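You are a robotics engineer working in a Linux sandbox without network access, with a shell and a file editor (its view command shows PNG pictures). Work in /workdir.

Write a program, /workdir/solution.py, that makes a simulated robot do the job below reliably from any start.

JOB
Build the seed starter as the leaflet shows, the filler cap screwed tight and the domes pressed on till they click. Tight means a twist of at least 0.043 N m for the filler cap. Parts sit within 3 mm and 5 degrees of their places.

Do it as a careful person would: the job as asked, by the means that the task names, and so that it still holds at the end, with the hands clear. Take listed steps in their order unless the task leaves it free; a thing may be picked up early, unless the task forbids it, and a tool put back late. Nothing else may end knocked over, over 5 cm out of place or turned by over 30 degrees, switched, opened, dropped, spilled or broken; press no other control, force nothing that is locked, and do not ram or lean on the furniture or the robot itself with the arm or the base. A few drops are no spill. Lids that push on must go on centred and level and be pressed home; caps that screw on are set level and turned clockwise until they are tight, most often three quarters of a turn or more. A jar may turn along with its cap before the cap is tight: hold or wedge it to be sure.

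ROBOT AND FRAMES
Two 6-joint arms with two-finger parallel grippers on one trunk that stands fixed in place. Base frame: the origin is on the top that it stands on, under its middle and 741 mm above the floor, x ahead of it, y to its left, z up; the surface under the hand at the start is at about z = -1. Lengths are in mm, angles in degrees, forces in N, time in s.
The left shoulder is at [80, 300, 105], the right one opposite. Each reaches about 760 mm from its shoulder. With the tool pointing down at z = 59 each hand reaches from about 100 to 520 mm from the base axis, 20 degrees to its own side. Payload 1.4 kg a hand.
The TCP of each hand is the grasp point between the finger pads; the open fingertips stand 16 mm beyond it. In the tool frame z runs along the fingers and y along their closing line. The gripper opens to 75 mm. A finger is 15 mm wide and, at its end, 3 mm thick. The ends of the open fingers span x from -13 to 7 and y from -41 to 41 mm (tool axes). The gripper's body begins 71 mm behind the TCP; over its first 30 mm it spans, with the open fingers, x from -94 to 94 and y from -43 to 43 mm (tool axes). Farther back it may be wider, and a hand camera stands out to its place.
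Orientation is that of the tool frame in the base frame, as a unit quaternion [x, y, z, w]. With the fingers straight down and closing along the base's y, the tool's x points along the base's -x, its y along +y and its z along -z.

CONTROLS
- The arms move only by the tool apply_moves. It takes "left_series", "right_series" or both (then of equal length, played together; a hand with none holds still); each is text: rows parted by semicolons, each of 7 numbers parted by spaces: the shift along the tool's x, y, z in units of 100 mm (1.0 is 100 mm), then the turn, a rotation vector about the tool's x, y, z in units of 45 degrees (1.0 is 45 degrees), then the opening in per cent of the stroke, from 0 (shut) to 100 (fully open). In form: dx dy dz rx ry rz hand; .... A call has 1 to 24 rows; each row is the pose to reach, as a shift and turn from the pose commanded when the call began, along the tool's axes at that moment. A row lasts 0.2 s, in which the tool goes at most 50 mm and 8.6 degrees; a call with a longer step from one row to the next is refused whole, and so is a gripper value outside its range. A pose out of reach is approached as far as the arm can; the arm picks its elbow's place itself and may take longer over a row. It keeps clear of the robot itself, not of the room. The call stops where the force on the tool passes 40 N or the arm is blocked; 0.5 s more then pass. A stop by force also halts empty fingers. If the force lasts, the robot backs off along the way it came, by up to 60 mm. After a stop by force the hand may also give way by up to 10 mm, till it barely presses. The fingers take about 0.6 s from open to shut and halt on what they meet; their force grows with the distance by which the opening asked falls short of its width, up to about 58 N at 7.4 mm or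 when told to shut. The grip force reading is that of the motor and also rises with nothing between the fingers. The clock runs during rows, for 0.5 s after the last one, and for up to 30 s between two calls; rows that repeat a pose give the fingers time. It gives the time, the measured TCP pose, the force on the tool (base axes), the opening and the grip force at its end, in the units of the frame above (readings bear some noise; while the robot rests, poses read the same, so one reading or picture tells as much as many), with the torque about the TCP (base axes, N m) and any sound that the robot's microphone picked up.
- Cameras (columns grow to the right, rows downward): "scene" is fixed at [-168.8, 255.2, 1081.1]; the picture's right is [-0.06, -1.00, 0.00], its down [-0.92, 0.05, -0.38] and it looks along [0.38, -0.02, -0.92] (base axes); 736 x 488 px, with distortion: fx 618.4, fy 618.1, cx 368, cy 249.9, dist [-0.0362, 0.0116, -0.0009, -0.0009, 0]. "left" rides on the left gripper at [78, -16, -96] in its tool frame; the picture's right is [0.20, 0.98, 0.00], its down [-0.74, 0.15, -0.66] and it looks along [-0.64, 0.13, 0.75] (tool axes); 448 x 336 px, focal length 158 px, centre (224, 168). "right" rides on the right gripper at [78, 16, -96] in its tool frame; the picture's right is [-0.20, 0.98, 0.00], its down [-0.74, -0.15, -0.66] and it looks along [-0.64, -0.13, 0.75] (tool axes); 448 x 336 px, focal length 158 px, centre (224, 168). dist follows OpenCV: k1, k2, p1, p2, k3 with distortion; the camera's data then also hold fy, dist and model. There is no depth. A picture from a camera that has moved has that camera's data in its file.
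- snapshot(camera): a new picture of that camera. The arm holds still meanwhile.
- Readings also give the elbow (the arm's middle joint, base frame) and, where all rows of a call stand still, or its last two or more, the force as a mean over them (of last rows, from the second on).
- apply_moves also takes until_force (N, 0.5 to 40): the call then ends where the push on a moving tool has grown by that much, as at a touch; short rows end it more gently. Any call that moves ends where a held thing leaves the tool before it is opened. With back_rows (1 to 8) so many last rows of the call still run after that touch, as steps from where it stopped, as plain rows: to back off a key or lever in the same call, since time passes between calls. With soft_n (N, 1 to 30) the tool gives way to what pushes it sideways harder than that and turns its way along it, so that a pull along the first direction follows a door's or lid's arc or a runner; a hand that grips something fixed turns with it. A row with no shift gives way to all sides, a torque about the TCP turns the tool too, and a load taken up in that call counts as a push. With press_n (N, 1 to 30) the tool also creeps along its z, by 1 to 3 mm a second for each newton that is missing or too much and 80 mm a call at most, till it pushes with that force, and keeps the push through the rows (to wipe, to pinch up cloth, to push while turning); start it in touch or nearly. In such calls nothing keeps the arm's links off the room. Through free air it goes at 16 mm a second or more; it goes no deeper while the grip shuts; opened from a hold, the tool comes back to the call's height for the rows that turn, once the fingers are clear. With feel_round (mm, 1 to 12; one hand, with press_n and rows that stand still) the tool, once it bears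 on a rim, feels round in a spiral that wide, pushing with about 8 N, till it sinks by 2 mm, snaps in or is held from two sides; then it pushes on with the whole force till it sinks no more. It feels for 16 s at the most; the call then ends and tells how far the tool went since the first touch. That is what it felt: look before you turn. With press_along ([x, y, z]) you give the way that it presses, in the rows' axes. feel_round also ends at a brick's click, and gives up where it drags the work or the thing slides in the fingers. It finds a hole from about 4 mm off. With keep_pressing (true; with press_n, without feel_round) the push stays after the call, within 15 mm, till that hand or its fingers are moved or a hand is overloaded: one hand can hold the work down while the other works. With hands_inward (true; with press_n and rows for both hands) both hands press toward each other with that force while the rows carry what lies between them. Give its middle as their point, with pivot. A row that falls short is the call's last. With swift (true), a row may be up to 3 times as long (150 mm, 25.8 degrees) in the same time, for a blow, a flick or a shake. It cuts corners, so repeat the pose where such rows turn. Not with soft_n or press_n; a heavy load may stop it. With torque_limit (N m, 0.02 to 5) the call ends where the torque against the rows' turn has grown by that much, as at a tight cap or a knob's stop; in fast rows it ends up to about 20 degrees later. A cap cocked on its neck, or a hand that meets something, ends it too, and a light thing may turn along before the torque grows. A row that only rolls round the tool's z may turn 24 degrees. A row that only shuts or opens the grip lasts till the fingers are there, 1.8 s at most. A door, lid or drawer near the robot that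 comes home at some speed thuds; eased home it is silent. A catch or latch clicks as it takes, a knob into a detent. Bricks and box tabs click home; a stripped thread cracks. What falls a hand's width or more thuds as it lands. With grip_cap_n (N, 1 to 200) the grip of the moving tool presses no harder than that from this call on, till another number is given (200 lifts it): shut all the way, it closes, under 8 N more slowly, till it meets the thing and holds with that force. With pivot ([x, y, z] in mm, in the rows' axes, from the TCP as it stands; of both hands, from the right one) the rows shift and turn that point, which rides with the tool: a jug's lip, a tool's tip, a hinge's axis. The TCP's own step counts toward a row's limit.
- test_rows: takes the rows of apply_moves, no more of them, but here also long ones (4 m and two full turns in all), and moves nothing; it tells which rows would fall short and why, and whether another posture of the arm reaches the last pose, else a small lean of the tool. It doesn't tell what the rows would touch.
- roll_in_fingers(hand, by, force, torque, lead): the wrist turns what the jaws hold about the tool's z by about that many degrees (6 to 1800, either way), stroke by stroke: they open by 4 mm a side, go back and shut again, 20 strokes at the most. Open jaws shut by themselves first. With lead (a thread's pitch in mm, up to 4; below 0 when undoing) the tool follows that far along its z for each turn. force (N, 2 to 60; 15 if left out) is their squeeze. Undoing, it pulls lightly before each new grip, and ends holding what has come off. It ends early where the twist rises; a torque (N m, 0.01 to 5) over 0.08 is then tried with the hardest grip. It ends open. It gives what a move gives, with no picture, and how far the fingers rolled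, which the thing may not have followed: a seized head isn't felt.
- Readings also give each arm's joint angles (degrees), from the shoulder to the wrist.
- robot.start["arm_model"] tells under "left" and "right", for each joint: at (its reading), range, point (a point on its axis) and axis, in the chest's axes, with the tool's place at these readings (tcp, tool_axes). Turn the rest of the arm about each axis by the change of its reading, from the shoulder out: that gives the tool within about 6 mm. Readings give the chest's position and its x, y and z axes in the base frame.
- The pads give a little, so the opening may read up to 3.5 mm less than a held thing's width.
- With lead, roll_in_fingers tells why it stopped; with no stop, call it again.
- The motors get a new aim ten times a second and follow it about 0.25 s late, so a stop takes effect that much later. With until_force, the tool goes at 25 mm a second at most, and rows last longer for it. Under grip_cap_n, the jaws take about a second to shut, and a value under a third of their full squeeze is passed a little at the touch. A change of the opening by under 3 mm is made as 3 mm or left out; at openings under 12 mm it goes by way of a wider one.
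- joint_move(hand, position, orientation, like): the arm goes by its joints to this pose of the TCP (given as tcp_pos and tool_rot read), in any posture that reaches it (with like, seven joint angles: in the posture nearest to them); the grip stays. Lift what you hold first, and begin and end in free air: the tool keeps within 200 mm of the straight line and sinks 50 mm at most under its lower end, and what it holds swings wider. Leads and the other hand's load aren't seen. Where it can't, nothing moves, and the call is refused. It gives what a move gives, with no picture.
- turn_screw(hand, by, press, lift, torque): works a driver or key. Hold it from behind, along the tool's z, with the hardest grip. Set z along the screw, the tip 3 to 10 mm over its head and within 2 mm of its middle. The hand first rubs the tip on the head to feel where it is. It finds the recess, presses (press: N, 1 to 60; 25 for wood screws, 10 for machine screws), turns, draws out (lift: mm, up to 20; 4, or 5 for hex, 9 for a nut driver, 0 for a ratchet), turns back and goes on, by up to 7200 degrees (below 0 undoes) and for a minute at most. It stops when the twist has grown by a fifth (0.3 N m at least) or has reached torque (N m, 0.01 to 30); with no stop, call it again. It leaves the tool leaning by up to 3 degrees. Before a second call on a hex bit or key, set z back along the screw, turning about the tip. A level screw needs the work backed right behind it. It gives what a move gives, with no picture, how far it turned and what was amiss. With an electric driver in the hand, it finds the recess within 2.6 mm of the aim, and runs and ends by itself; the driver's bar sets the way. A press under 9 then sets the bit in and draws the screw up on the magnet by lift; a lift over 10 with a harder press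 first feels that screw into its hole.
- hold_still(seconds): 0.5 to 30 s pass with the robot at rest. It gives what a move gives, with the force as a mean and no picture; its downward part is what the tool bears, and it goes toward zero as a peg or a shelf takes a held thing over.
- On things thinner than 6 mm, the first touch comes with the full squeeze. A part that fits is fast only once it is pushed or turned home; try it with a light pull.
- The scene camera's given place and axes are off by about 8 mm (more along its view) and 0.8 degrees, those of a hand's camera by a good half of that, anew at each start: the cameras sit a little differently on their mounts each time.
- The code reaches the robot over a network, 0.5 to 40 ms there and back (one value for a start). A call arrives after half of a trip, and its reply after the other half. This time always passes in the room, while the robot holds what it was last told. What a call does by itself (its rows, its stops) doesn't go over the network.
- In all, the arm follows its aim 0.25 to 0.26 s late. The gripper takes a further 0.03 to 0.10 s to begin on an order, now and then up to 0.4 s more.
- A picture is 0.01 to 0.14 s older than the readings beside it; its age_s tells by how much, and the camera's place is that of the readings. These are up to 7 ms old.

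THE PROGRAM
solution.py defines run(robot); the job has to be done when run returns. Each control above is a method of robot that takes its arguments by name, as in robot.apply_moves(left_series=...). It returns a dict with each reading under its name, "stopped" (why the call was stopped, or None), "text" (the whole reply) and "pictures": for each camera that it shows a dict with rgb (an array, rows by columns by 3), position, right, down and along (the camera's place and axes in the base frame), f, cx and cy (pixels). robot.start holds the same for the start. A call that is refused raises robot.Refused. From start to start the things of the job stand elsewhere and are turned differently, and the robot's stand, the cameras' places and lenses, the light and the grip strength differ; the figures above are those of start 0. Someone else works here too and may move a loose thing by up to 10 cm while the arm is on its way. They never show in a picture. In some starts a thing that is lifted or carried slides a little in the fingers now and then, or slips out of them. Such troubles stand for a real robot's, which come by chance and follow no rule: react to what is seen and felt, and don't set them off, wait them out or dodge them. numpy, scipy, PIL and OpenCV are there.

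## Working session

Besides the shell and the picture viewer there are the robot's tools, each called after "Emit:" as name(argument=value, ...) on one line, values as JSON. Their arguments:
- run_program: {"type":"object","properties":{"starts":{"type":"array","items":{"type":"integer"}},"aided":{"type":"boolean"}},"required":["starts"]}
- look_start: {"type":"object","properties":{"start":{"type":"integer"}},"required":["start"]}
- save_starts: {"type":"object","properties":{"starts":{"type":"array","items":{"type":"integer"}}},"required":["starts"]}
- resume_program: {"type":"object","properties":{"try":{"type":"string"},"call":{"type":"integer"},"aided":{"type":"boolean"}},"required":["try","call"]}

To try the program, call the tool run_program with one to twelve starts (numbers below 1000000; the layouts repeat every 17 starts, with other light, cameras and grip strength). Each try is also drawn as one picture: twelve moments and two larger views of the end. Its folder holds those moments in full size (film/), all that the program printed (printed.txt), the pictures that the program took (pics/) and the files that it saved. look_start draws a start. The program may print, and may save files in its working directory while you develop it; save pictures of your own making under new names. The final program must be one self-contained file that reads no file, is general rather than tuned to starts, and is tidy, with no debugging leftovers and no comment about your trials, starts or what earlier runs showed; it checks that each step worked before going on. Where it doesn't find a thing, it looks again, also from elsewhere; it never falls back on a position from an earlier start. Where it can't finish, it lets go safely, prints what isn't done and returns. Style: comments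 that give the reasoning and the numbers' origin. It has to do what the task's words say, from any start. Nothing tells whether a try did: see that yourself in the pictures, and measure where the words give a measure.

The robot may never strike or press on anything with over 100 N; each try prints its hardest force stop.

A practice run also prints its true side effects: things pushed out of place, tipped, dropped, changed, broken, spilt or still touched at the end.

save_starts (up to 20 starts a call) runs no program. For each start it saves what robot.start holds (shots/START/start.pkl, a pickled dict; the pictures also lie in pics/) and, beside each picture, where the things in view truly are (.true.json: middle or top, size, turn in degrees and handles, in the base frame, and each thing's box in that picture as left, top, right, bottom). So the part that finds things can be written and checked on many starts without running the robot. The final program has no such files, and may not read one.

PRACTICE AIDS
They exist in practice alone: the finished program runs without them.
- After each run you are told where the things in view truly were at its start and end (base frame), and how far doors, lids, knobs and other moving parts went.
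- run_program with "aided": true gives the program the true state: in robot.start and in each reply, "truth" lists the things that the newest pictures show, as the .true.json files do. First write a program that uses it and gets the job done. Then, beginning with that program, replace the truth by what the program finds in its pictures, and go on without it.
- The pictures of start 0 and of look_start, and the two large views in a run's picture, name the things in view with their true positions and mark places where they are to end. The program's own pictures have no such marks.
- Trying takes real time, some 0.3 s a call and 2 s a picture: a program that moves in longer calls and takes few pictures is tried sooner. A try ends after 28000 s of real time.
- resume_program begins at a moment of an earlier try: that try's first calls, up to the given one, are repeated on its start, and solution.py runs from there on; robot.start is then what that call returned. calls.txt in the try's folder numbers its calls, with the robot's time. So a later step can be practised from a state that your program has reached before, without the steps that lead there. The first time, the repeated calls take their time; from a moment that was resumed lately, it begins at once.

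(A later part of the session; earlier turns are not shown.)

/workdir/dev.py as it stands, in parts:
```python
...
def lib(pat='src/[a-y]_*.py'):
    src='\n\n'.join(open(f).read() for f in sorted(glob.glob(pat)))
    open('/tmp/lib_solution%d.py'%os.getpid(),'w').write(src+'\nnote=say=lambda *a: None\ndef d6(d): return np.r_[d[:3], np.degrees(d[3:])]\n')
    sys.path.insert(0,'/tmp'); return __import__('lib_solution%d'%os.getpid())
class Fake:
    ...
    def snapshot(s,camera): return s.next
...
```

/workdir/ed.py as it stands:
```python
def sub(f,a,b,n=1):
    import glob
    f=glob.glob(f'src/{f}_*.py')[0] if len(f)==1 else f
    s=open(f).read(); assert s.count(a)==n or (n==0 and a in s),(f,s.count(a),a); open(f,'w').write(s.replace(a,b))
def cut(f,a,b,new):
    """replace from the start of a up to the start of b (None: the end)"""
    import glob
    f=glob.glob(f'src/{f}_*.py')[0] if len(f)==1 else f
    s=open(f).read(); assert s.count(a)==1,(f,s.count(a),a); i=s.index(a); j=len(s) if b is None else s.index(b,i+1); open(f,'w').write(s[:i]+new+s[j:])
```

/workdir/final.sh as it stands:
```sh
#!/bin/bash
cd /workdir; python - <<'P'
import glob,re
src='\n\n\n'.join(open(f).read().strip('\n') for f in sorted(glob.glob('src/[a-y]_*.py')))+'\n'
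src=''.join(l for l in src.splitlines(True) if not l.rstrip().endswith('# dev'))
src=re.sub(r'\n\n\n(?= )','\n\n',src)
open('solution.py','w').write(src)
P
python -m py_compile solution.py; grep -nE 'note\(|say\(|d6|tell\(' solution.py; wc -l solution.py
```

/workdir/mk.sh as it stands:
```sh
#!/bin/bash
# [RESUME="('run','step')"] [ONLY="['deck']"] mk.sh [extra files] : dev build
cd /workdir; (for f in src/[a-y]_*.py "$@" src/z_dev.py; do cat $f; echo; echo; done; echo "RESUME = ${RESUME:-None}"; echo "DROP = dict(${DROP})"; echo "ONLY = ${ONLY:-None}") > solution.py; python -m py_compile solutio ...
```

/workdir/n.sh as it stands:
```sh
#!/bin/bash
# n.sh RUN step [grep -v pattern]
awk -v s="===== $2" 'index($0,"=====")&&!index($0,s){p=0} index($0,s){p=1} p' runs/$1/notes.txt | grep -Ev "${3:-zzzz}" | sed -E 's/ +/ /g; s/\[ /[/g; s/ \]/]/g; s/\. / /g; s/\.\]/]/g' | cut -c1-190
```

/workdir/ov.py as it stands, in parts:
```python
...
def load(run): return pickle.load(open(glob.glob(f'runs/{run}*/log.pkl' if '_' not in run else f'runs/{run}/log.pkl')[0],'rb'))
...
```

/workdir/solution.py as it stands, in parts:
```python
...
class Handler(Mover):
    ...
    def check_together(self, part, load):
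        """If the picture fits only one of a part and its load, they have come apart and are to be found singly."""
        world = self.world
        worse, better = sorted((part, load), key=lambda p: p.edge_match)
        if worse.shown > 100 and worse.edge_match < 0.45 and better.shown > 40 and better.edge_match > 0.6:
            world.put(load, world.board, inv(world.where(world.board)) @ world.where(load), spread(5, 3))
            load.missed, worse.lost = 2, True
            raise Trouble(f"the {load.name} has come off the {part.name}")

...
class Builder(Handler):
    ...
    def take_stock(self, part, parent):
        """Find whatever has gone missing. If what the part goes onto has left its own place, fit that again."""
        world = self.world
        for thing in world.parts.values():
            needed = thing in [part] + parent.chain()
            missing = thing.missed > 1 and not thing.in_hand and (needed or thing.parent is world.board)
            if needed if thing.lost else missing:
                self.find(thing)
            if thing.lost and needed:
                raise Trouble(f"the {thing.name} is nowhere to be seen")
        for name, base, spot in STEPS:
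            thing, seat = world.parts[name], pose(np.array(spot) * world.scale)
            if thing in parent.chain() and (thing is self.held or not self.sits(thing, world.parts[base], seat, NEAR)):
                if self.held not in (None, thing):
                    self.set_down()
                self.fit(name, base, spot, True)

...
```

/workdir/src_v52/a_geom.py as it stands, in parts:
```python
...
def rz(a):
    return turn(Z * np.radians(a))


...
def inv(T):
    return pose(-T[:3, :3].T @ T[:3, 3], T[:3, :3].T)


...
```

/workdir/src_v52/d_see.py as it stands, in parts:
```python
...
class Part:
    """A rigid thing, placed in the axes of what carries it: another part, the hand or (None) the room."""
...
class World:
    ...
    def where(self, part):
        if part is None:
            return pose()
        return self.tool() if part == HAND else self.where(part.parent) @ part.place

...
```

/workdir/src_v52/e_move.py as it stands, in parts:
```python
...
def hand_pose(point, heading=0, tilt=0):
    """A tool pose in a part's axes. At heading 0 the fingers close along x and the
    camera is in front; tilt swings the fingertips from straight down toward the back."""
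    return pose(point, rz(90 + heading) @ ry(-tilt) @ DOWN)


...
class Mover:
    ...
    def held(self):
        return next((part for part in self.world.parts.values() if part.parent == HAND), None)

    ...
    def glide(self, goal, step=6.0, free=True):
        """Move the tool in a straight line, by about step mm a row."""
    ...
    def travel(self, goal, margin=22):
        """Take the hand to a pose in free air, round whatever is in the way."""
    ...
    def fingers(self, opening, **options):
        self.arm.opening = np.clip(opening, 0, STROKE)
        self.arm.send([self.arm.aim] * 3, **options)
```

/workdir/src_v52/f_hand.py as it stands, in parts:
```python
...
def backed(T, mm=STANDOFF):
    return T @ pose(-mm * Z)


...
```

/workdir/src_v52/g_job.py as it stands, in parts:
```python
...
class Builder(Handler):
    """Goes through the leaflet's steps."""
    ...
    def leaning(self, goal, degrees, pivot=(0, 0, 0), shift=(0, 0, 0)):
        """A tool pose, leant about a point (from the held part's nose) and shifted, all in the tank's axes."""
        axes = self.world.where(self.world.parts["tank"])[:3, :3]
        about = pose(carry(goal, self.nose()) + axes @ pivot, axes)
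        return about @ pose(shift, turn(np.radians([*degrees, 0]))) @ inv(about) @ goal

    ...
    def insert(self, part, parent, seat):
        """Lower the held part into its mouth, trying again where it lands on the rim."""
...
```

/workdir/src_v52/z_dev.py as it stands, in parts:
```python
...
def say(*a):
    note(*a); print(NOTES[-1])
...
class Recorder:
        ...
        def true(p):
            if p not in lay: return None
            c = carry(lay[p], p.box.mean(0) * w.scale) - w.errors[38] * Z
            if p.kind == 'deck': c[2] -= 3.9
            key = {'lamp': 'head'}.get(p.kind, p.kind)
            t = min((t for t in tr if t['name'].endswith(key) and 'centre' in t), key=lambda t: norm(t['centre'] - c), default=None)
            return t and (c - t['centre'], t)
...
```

```bash
cd /workdir && cp src_v52/final.txt solution.py; head -c 1500 chk.py; python chk.py 053 2>&1 | cut -c1-220
```

```text
"""true end state of aided runs against the seats, in the tank's axes"""
import pickle,glob,sys,numpy as np
from dev import lib
S=lib()
for d in sorted(sum([glob.glob(f'runs/{p}*') for p in sys.argv[1:]],[])):
    s,L=pickle.load(open(d+'/log.pkl','rb')); last={}
    for x in L:
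        for t in (x['o'].get('truth') or []) if x['name']=='snapshot' else []:
            if 'centre' in t and t['name'].split()[-1] in('tank','pump','deck','cap','basket','pellet','dome','mast','head'):
                last[t['name'],t['name'].split()[-1] in('pellet','dome') and (round(t['centre'][1]/20),round(t['centre'][2]/40))]=t; last[t['name']]=t
                last.setdefault('all',[]).append(t)
    tank=last['planter tank']; k=tank['size'][0]/250; yaw=S.yaw_of([x for x in L if 'poses' in x][-1]['poses']['tank'])
    R=S.rz(tank['yaw']); T=S.pose(np.r_[tank['centre'][:2],tank['foot_top_z'][0]]-R@(0,11.6*k,0),R)
    seat={'tank':np.zeros(3)}; o=[]
    for n,p,sp in S.STEPS:
        seat[n]=seat[p]+sp; kind=[q[1] for q in S.PACKING if q[0]==n][0]; P=S.Part(n,kind,None,None,None,0)
        want=S.carry(T,(seat[n]+P.box.mean(0)*(1,1,0)+P.box[1]*(0,0,1))*k); key={'lamp':'head'}.get(kind,kind)
        c=[t for t in last['all'] if t['name'].endswith(key) and (kind!='basket' or t['name'][:4]==n[:4]) and (kind not in('pellet','dome') or S.norm(np.r_[t['centre'][:2],t['foot_top_z'][1]]-want)<28)][-1]
        e=(np.r_[c['centre'][:2],c['foot_top_z'][1]]-want)@R
        o.append(f"{n[:3]}{n[-1] if n[-1].053_start75 pum 0,0,1 dec 1,0,1 cap 0,0,1 yel 1,0,1 pur 2,0,1 ora 1,0,1 pel1 1,-1,2 pel2 2,0,2 pel3 0,-1,2 dom1 1,0,2 dom2 2,0,2 dom3 1,0,2 mas 0,-2,0/1 lam 0,-4,1/3
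053_start76 pum 0,1,1 dec 1,-1,2 cap 1,1,2 yel 0,-2,2 pur 0,-1,2 ora 1,-1,2 pel1 2,-2,1 pel2 0,-2,1 pel3 2,-1,1 dom1 0,-2,2 dom2 0,-1,2 dom3 1,-1,2 mas 0,-1,1/1 lam 2,-3,2/3
053_start77 pum 0,-1,2 dec 0,0,1 cap 0,-1,2 yel 1,0,1 pur 1,-1,1 ora -1,-1,1 pel1 2,1,2 pel2 0,0,2 pel3 -1,-1,2 dom1 1,0,1 dom2 1,-1,1 dom3 -1,-1,1 mas 1,-1,1/1 lam 0,-3,1/3
053_start78 pum -1,-1,1 dec 0,-1,0 cap 0,-1,1 yel 1,-1,0 pur 0,-1,0 ora -1,-2,0 pel1 1,0,1 pel2 0,-2,1 pel3 0,-2,1 dom1 1,-1,1 dom2 0,-1,1 dom3 -1,-2,1 mas 0,-1,0/1 lam 0,-4,1/3
053_start79 pum 0,-1,0 dec 0,-1,0 cap 0,0,0 yel 1,-2,1 pur 1,-1,1 ora 1,-1,1 pel1 2,-3,0 pel2 2,-2,0 pel3 2,-2,0 dom1 1,-2,1 dom2 1,-1,1 dom3 1,-1,1 mas -1,-2,0/1 lam -1,-3,0/3
053_start80 pum 0,0,1 dec 0,0,1 cap 0,-1,2 yel 0,-1,1 pur 0,-2,1 ora 0,-2,1 pel1 1,0,2 pel2 1,-1,2 pel3 1,-3,2 dom1 0,-1,2 dom2 0,-2,2 dom3 0,-2,2 mas 0,-2,1/1 lam 0,-4,1/3
053_start81 pum -1,0,1 dec 0,-1,0 cap 1,-1,0 yel 0,-2,0 pur 1,0,0 ora 0,-1,0 pel1 1,-3,0 pel2 2,0,0 pel3 0,-1,0 dom1 0,-2,1 dom2 1,0,1 dom3 0,-1,1 mas 0,-1,0/1 lam 0,-4,0/3
053_start82 pum 1,-2,1 dec 1,-1,1 cap 1,-2,1 yel 2,-2,1 pur 0,0,1 ora 2,-1,1 pel1 3,-2,1 pel2 0,1,1 pel3 1,0,1 dom1 2,-2,2 dom2 0,0,2 dom3 2,-1,2 mas 1,-2,1/1 lam 1,-3,1/3
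053_start83 pum 0,-1,0 dec -1,-1,0 cap -1,-2,0 yel 0,-2,0 pur -1,0,0 ora 0,-2,0 pel1 0,-2,0 pel2 0,-1,0 pel3 1,-1,0 dom1 0,-2,1 dom2 -1,0,1 dom3 0,-2,1 mas 0,-2,-1/1 lam 1,-3,-1/3
053_start84 pum 0,-1,1 dec 0,-1,0 cap 0,-1,2 yel 2,1,2 pur 0,1,2 ora 1,0,2 pel1 2,0,1 pel2 0,0,1 pel3 1,-1,1 dom1 2,1,1 dom2 0,1,1 dom3 1,0,1 mas 0,-1,1/1 lam 0,-4,1/3
053_start85 pum -1,-1,0 dec 0,-1,0 cap -1,-2,0 yel 1,-1,0 pur 0,-1,0 ora -2,-1,0 pel1 0,-2,1 pel2 -1,-2,1 pel3 -3,-1,1 dom1 1,-1,0 dom2 0,-1,0 dom3 -2,-1,0 mas 0,-1,-1/1 lam 0,-4,0/3
053_start86 pum 0,-1,1 dec 0,-1,0 cap 1,-2,0 yel 0,0,0 pur 1,-1,0 ora 0,-2,0 pel1 0,-1,1 pel2 1,-1,1 pel3 -1,0,1 dom1 0,0,1 dom2 1,-1,1 dom3 0,-2,1 mas 1,-2,0/1 lam 0,-3,1/3
```

```bash
cd /workdir && cat > /tmp/l.py <<'E'
import pickle,glob,sys,numpy as np
sys.path.insert(0,'/workdir')
from dev import lib
S=lib(); A=[];B=[]
for i,d in enumerate(sorted(glob.glob('runs/053*')+glob.glob('runs/035*'))):
    s,L=pickle.load(open(d+'/log.pkl','rb')); last={}; first={}
    for x in L:
        for t in (x['o'].get('truth') or []) if x['name']=='snapshot' else []:
            last[t['name']]=t; first.setdefault(t['name'],t)
    tank,m,l=last['planter tank'],last['lamp mast'],last['lamp head']
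    if i==12:
        for t in (tank,first['lamp mast'],m,first['lamp head'],l): print({k:v for k,v in t.items() if k not in('box','boxes')})
        print(list(last))
    if l['centre'][2]<190: continue
    R=S.rz(tank['yaw']); k=tank['size'][0]/250
    A.append(np.r_[(np.array(m['centre'])-tank['centre'])@R/k,(np.array(l['centre'])-m['centre'])@R/k,m['tilt'],l['tilt']]); B.append(np.r_[tank['size'],l['size'],m['size']]/k)
np.set_printoptions(precision=2,suppress=True)
print(len(A),np.mean(A,0),np.std(A,0)); print(np.mean(B,0)); print('socket',S.SOCKET,'sleeve',S.LAMP_SLEEVE)
for kind in('tank','lamp','mast'): print(kind,S.Part(kind,kind,None,None,None,0).box.tolist())
E
python /tmp/l.py | cut -c1-420; grep -n -A3 '"lamp": \[\|"mast": \[' src/b_kit.py | head -8; python - <<'E'
import json,glob
f=sorted(glob.glob('/workdir/shots/0/pics/*scene*true.json')+glob.glob('/workdir/shots/*/pics/*scene*true.json'))[0]
j=json.load(open(f)); j=j['things'] if isinstance(j,dict) and 'things' in j else j
print(sorted({k for t in j for k in t}))
E
```

```text
{'name': 'planter tank', 'centre': [343.0, 389.0, 46.0], 'size': [249.0, 133.0, 75.0], 'yaw': -89.0, 'tilt': 0, 'foot_top_z': [8.0, 83.0]}
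{'name': 'lamp mast', 'centre': [372.0, 578.0, 108.0], 'size': [20.0, 12.0, 199.0], 'yaw': -89.0, 'tilt': 0, 'foot_top_z': [8.0, 207.0]}
{'name': 'lamp mast', 'centre': [396.0, 390.0, 138.0], 'size': [20.0, 12.0, 199.0], 'yaw': -89.0, 'tilt': 1, 'foot_top_z': [38.0, 237.0]}
{'name': 'lamp head', 'centre': [271.0, 669.0, 22.0], 'size': [199.0, 97.0, 28.0], 'yaw': -179.0, 'tilt': 0, 'foot_top_z': [8.0, 36.0]}
{'name': 'lamp head', 'centre': [356.0, 389.0, 225.0], 'size': [199.0, 97.0, 28.0], 'yaw': -89.0, 'tilt': 3, 'foot_top_z': [209.0, 242.0]}
['mini pump', 'pod deck', 'yellow pod basket', 'peat pellet', 'purple pod basket', 'orange pod basket', 'lamp mast', 'lamp head', 'filler cap', 'pod dome', 'potting board', 'planter tank', 'guest tray leaflet', 'linen napkin', 'seed starter leaflet', 'blue shorts']
23 [  0.17  53.53  92.65   0.04 -40.28  88.11   1.     3.  ] [0.56 0.37 0.41 0.58 0.47 0.47 0.   0.  ]
[250.   133.28  75.04 199.79  97.27  27.93  20.21  11.99 199.79]
socket [ 0.  66.6 73.1] sleeve [ 0.  37.7  0. ]
tank [[-125.0, -55.0, 0.0], [125.0, 78.19999999999999, 75.0]]
lamp [[-100.0, -48.900000000000006, 0.0], [100.0, 48.1, 28.0]]
mast [[-10.0, -6.0, 0.0], [10.0, 6.0, 200.0]]
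29:    "mast": [block((0, 0), 9.3, 6, 0, 200), block((0, 0), 10, 5.3, 0, 200, mute=[1, 2])],
30:    "lamp": [block((0, -29.6), 100, 19.3, 0, 14.2), block((0, 8.5), 12.1, 20.8, 2, 13.9),
31-             block(LAMP_SLEEVE[:2], 14.3, 10.4, 0, 28)],
32-}
33-
--
66:          "cap": [ry(90), ry(180)], "dome": [ry(90), ry(180)], "mast": [rx(90), ry(90)]}
67-LEANING = dict.fromkeys(("deck", "lamp"), [rx(-55), rx(-25), rx(25), rx(55), ry(-18), ry(18)])
['box', 'centre', 'foot_top_z', 'name', 'size', 'tilt', 'yaw']
```

```bash
cd /workdir && grep '=====' runs/053_start80/notes.txt | tail -2; ./n.sh 053_start80 lamp 'settle' | tail -14 | cut -c1-150; cat > /tmp/x.py <<'E'
_lg0 = Builder.let_go
def _tell(b, what):
    tr = b.arm.robot.snapshot(camera='left')['truth']; tr = tr['things'] if isinstance(tr, dict) else tr
    say(what, [(t['name'][-4:], t['centre'], t['tilt']) for t in tr if t['name'].split()[-1] in ('mast', 'head', 'tank')], b.arm.force)
def _lg(b, parent, place):
    if b.held.kind != 'lamp': return _lg0(b, parent, place)
    w = b.world; goal = w.where(parent) @ place @ inv(b.held.place)
    _tell(b, 'pushed')
    b.glide(b.leaning(goal, (-3, 0), shift=(0, 6, -2)), step=3, free=False); _tell(b, 'leant')
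    _lg0(b, parent, place); _tell(b, 'let go')
    for t in (2, 10, 30):
        b.arm.robot.hold_still(seconds=t); _tell(b, t)
Builder.let_go = _lg
E
RESUME="('053_start80','lamp')" ./mk.sh /tmp/x.py
```

```text
[361] ===== mast call 361
[389] ===== lamp call 389
[418] in hand [0 0.4 -0.8 0.2 -0 -0.1] 26.60
[421] look#122 0.72 lamp:209/0.67/0.65 | err [1.5 0.5 0.4] true 377 427 251 tilt 14 yaw -87
[424] touch [2.8 4 -3.6] [-13.7 7.5 0.2] [-3.1 -1.7 -1.9]
[425] slid [-4.4 -3.3 -4.3] [-14.8 7.3 1.5] [6.6 0.3 3.4]
[426] half [-3 -1.9 -8.4] [-6 4.2 0] [3.6 0.6 2.3]
[427] upright [0.2 -1 -11.1] [-0.2 0.1 0.1] [4.6 2.2 2.1]
[428] look#123 0.67 lamp:210/0.61/0.63 | err [1.6 -0.2 1.2] true 369 433 225 tilt 1 yaw -86
[428] probe -11.10 [4.6 2.2 2.1]
[429] lowered 0.20 [4.4 1.8 1.8]
[430] pushed -0.29 [-0.7 0 5.7]
[434] realign board 0.46 0.63 0.76 [-0.5 1.1 -1.9 -0.1 -0.5 -0.8]
[434] look#124 0.69 | err [1.2 -0.1 1.9] true 368 433 212 tilt 3 yaw -87
[434] at lamp 320.80 0.62 0.69
[434] sits 0.62 0.86 0.04
```

Emit:
resume_program(try="053_start80", call=389, aided=true)

```text
start 80: the program ran to its end; ended at 1003 s after 139 calls; force stops 0; side effects: none; picture: runs/054_start80/film.png
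truly, at the start (base frame, mm): mini pump middle [188.0, 602.0, 36.0], turned -87.0 degrees; pod deck middle [210.0, 424.0, 21.0], turned -87.0 degrees; yellow pod basket middle [209.0, 249.0, 34.0], turned -87.0 degrees; peat pellet middle [298.0, 254.0, 34.0], turned -87.0 degrees; purple pod basket middle [212.0, 186.0, 34.0], turned -87.0 degrees; peat pellet middle [302.0, 192.0, 34.0], turned -87.0 degrees; peat pellet middle [305.0, 129.0, 34.0], turned -87.0 degrees; lamp mast middle [377.0, 613.0, 101.0], turned -87.0 degrees; lamp head middle [277.0, 696.0, 19.0], turned -177.0 degrees; filler cap middle [273.0, 607.0, 13.0], turned -87.0 degrees; pod dome middle [388.0, 259.0, 21.0], turned -87.0 degrees; pod dome middle [391.0, 197.0, 21.0], turned -87.0 degrees; pod dome middle [395.0, 134.0, 21.0], turned -87.0 degrees; planter tank middle [356.0, 432.0, 42.0], turned -87.0 degrees; potting board middle [293.0, 429.0, 22.0], turned -87.0 degrees; linen napkin middle [344.0, -91.0, 14.0], its own corners [[364.0, -75.0, -2.0], [387.0, -171.0, 1.0], [407.0, -165.0, 19.0], [349.0, 43.0, -2.0]], 28% lying open
truly, at the end (base frame, mm): pod deck middle [345.0, 431.0, 86.0], turned -87.0 degrees; yellow pod basket middle [340.0, 514.0, 70.0], turned -162.0 degrees; peat pellet middle [341.0, 513.0, 75.0], turned -43.0 degrees; purple pod basket middle [342.0, 456.0, 70.0], turned 49.0 degrees; peat pellet middle [343.0, 455.0, 75.0], turned -23.0 degrees; orange pod basket middle [346.0, 397.0, 70.0], turned 18.0 degrees; peat pellet middle [345.0, 396.0, 75.0], turned -25.0 degrees; lamp mast middle [406.0, 435.0, 129.0], turned -87.0 degrees; lamp head middle [368.0, 433.0, 212.0], turned -87.0 degrees; filler cap middle [350.0, 342.0, 97.0], turned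 -54.0 degrees; pod dome middle [340.0, 514.0, 105.0], turned 80.0 degrees; pod dome middle [342.0, 456.0, 105.0], turned -57.0 degrees; pod dome middle [346.0, 397.0, 105.0], turned -102.0 degrees; linen napkin middle [344.0, -91.0, 14.0], its own corners [[364.0, -75.0, -2.0], [387.0, -171.0, 1.0], [407.0, -165.0, 19.0], [349.0, 43.0, -2.0]], 28% lying open; guest tray leaflet middle [593.0, -105.0, 130.0], turned -87.0 degrees; planter tank middle [356.0, 432.0, 42.0], turned -87.0 degrees
[15] pushed [('mast', [408.0, 435.0, 129.0], 0), ('head', [294.0, 665.0, 20.0], 1), ('tank', [356.0, 432.0, 42.0], 0)] [-0.5  0.4  1.8]
[17] leant [('mast', [408.0, 435.0, 129.0], 0), ('head', [302.0, 663.0, 22.0], 3), ('tank', [356.0, 432.0, 42.0], 0)] [-4.2 -5.1 -1.8]
[21] let go [('mast', [408.0, 435.0, 129.0], 0), ('head', [302.0, 663.0, 19.0], 0), ('tank', [356.0, 432.0, 42.0], 0)] [-0.2  1.1 -3.3]
[23] 2 [('mast', [408.0, 435.0, 129.0], 0), ('head', [302.0, 663.0, 19.0], 0), ('tank', [356.0, 432.0, 42.0], 0)] [-0.2  1.1 -3.3]
[25] 10 [('mast', [408.0, 435.0, 129.0], 0), ('head', [302.0, 663.0, 19.0], 0), ('tank', [356.0, 432.0, 42.0], 0)] [-0.2  1.1 -3.3]
[27] 30 [('mast', [408.0, 435.0, 129.0], 0), ('head', [302.0, 663.0, 19.0], 0), ('tank', [356.0, 432.0, 42.0], 0)] [-0.2  1.1 -3.3]
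[123] pushed [('mast', [409.0, 435.0, 129.0], 1), ('head', [374.0, 433.0, 214.0], 0), ('tank', [356.0, 432.0, 42.0], 0)] [-0.9  0.   7.3]
[125] leant [('mast', [410.0, 435.0, 129.0], 2), ('head', [377.0, 433.0, 216.0], 3), ('tank', [356.0, 432.0, 42.0], 0)] [-6.4 -0.6 -1.9]
[129] let go [('mast', [406.0, 435.0, 129.0], 1), ('head', [368.0, 433.0, 212.0], 3), ('tank', [356.0, 432.0, 42.0], 0)] [ 1. -1. -2.]
[131] 2 [('mast', [406.0, 435.0, 129.0], 1), ('head', [368.0, 433.0, 212.0], 3), ('tank', [356.0, 432.0, 42.0], 0)] [ 1. -1. -2.]
[133] 10 [('mast', [406.0, 435.0, 129.0], 1), ('head', [368.0, 433.0, 212.0], 3), ('tank', [356.0, 432.0, 42.0], 0)] [ 1. -1. -2.]
[135] 30 [('mast', [406.0, 435.0, 129.0], 1), ('head', [368.0, 433.0, 212.0], 3), ('tank', [356.0, 432.0, 42.0], 0)] [ 1. -1. -2.]
The seed starter is built.
139 calls 37 pics 642 s cpu 10
```

```bash
cd /workdir && cat > /tmp/x.py <<'E'
_wd0 = Builder.withdraw
def _tell(b, what):
    tr = b.arm.robot.snapshot(camera='left')['truth']; tr = tr['things'] if isinstance(tr, dict) else tr
    say(what, *[(t['name'][-4:], *map(int, t['centre']), t['tilt']) for t in tr if t['name'].split()[-1] in ('mast', 'head', 'tank')])
def _wd(b):
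    w = b.world; lamp = w.parts['lamp']; b.fingers(0)
    def at(mm): return backed(w.where(lamp) @ hand_pose(np.array((0, -48.9, 1)) * w.scale + mm * Y, 0, 50), 14)
    b.travel(at(-25)); _tell(b, 'before')
    for mm in (-4, 0, 4): b.glide(at(mm), step=0.7, free=False); _tell(b, mm)
    for mm in (-2, -8, -20): b.glide(at(mm), step=0.4, free=False); _tell(b, mm)
    b.arm.robot.hold_still(seconds=30); _tell(b, 'later')
    _wd0(b)
Builder.withdraw = _wd
E
RESUME="('053_start80','lamp')" ./mk.sh /tmp/x.py
```

```text
(no output)
```

Emit:
resume_program(try="053_start80", call=389, aided=true)

```text
start 80: the program ran to its end; ended at 843 s after 67 calls; force stops 0; side effects: none; picture: runs/055_start80/film.png
truly, at the start (base frame, mm): mini pump middle [188.0, 602.0, 36.0], turned -87.0 degrees; pod deck middle [210.0, 424.0, 21.0], turned -87.0 degrees; yellow pod basket middle [209.0, 249.0, 34.0], turned -87.0 degrees; peat pellet middle [298.0, 254.0, 34.0], turned -87.0 degrees; purple pod basket middle [212.0, 186.0, 34.0], turned -87.0 degrees; peat pellet middle [302.0, 192.0, 34.0], turned -87.0 degrees; peat pellet middle [305.0, 129.0, 34.0], turned -87.0 degrees; lamp mast middle [377.0, 613.0, 101.0], turned -87.0 degrees; lamp head middle [277.0, 696.0, 19.0], turned -177.0 degrees; filler cap middle [273.0, 607.0, 13.0], turned -87.0 degrees; pod dome middle [388.0, 259.0, 21.0], turned -87.0 degrees; pod dome middle [391.0, 197.0, 21.0], turned -87.0 degrees; pod dome middle [395.0, 134.0, 21.0], turned -87.0 degrees; planter tank middle [356.0, 432.0, 42.0], turned -87.0 degrees; potting board middle [293.0, 429.0, 22.0], turned -87.0 degrees; linen napkin middle [344.0, -91.0, 14.0], its own corners [[364.0, -75.0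, -2.0], [387.0, -171.0, 1.0], [407.0, -165.0, 19.0], [349.0, 43.0, -2.0]], 28% lying open
truly, at the end (base frame, mm): pod deck middle [345.0, 431.0, 86.0], turned -87.0 degrees; yellow pod basket middle [340.0, 514.0, 70.0], turned -162.0 degrees; peat pellet middle [341.0, 513.0, 75.0], turned -43.0 degrees; purple pod basket middle [342.0, 456.0, 70.0], turned 49.0 degrees; peat pellet middle [343.0, 455.0, 75.0], turned -24.0 degrees; orange pod basket middle [345.0, 397.0, 70.0], turned 18.0 degrees; peat pellet middle [344.0, 396.0, 75.0], turned -25.0 degrees; lamp mast middle [406.0, 435.0, 129.0], turned -87.0 degrees; lamp head middle [368.0, 432.0, 212.0], turned -87.0 degrees; filler cap middle [350.0, 342.0, 97.0], turned -54.0 degrees; pod dome middle [340.0, 514.0, 105.0], turned 79.0 degrees; pod dome middle [342.0, 456.0, 105.0], turned -57.0 degrees; pod dome middle [345.0, 397.0, 105.0], turned -102.0 degrees; linen napkin middle [344.0, -91.0, 14.0], its own corners [[364.0, -75.0, -2.0], [387.0, -171.0, 1.0], [407.0, -165.0, 19.0], [349.0, 43.0, -2.0]], 28% lying open; guest tray leaflet middle [593.0, -105.0, 130.0], turned -87.0 degrees; planter tank middle [356.0, 432.0, 42.0], turned -87.0 degrees
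[49] before ('mast', 406, 435, 129, 1) ('head', 368, 433, 212, 3) ('tank', 356, 432, 42, 0)
[52] -4 ('mast', 407, 435, 129, 1) ('head', 369, 433, 213, 2) ('tank', 356, 432, 42, 0)
[54] 0 ('mast', 408, 435, 129, 0) ('head', 372, 433, 213, 2) ('tank', 356, 432, 42, 0)
[56] 4 ('mast', 410, 435, 129, 1) ('head', 375, 433, 214, 0) ('tank', 356, 432, 42, 0)
[58] -2 ('mast', 408, 435, 129, 0) ('head', 372, 433, 213, 1) ('tank', 356, 432, 42, 0)
[60] -8 ('mast', 406, 435, 129, 1) ('head', 368, 432, 212, 3) ('tank', 356, 432, 42, 0)
[63] -20 ('mast', 406, 435, 129, 1) ('head', 368, 432, 212, 3) ('tank', 356, 432, 42, 0)
[65] later ('mast', 406, 435, 129, 1) ('head', 368, 432, 212, 3) ('tank', 356, 432, 42, 0)
The seed starter is built.
67 calls 18 pics 252 s cpu 5
```

```bash
cd /workdir && cat > /tmp/e.py <<'E'
from ed import *
sub('g','''            missing = thing.missed > 1 and not thing.in_hand and (needed or thing.parent is world.board)
            if needed if thing.lost else missing:
''','''            missed = thing.missed > 1 and not thing.lost and not thing.in_hand
            if needed and (thing.lost or missed) or missed and thing.parent is world.board:
''')
sub('f','''            load.missed, worse.lost = 2, True
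''','''            worse.lost = True
            load.missed = 2  # even if it fits the picture, its height is in doubt, so it is looked for as well
''')
E
PYTHONPATH=. python /tmp/e.py; ./final.sh; diff src_v46/final.txt solution.py | grep '^>' ; awk 'length>120' solution.py | wc -l; grep -nE 'open\(|pickle|truth|import ' solution.py; python -m pyflakes solution.py 2>&1 | head -3; rm -rf src_v56; cp -r src src_v56; cp solution.py src_v56/final.txt
```

```text
2107 solution.py
>     def check_together(self, part, load):
>         """If the picture fits only one of a part and its load, they have come apart and are to be found singly."""
>         world = self.world
>         worse, better = sorted((part, load), key=lambda p: p.edge_match)
>         if worse.shown > 100 and worse.edge_match < 0.45 and better.shown > 40 and better.edge_match > 0.6:
>             world.put(load, world.board, inv(world.where(world.board)) @ world.where(load), spread(5, 3))
>             worse.lost = True
>             load.missed = 2  # even if it fits the picture, its height is in doubt, so it is looked for as well
>             raise Trouble(f"the {load.name} has come off the {part.name}")
> 
>         if witness.parent is part:
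>             self.check_together(part, witness)
> NEAR = 7.0  # mm; a part that merely rests on the rim of its seat is farther from its place than that
>         square, lid = part.kind in ("mast", "lamp"), part.kind in ("cap", "dome")
>             # The arm's give may account for 2.3 mm. A lid counts as in from its bevel on: there it
>             # may catch at any moment, and lifting it for another try would take its mate along.
>             if self.nose_off(at(0))[2] < (-0.4 if lid else 2.3 - PROBE):
>             self.work_in(down, ROCKING if square or part.kind == "cap" else ROCKING[:1])
>         # The smooth mast may have slid through the fingers unseen; the look after letting go settles
>         # that. A cap that still rests on its bevel sinks once it is turned.
>         if not -6 < self.nose_off(down)[2] < {"mast": 7, "cap": 10}.get(part.kind, 3):
>             self.look_at(world.parts["tank"])
>     def sits(self, part, parent, seat, within=3):
>             return off < NEAR and (part.kind == "cap" or "snap" in self.arm.sounds)
>         return off < within and tilt_of(inv(goal) @ T) < 5
>     def take_stock(self, part, parent):
>         """Find whatever has gone missing. If what the part goes onto has left its own place, fit that again."""
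>             missed = thing.missed > 1 and not thing.lost and not thing.in_hand
>             if needed and (thing.lost or missed) or missed and thing.parent is world.board:
>         for name, base, spot in STEPS:
>             thing, seat = world.parts[name], pose(np.array(spot) * world.scale)
>             if thing in parent.chain() and (thing is self.held or not self.sits(thing, world.parts[base], seat, NEAR)):
>                 if self.held not in (None, thing):
>                     self.set_down()
>                 self.fit(name, base, spot, True)
> 
>     def fit(self, name, parent, spot, again):
>         """One try at a step of the leaflet, from whatever state the last try has left."""
>         world = self.world
>         part, parent = world.parts[name], world.parts[parent]
>         self.take_stock(part, parent)
>         fit, seat = FITS[part.kind], pose(np.array(spot) * world.scale)
0
12:from collections import namedtuple
13:from itertools import product
14:from operator import itemgetter
16:import cv2
17:import numpy as np
18:from scipy.linalg import block_diag
19:from scipy.ndimage import gaussian_filter, maximum_filter1d
20:from scipy.spatial.transform import Rotation
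python3.13: No module named pyflakes
```

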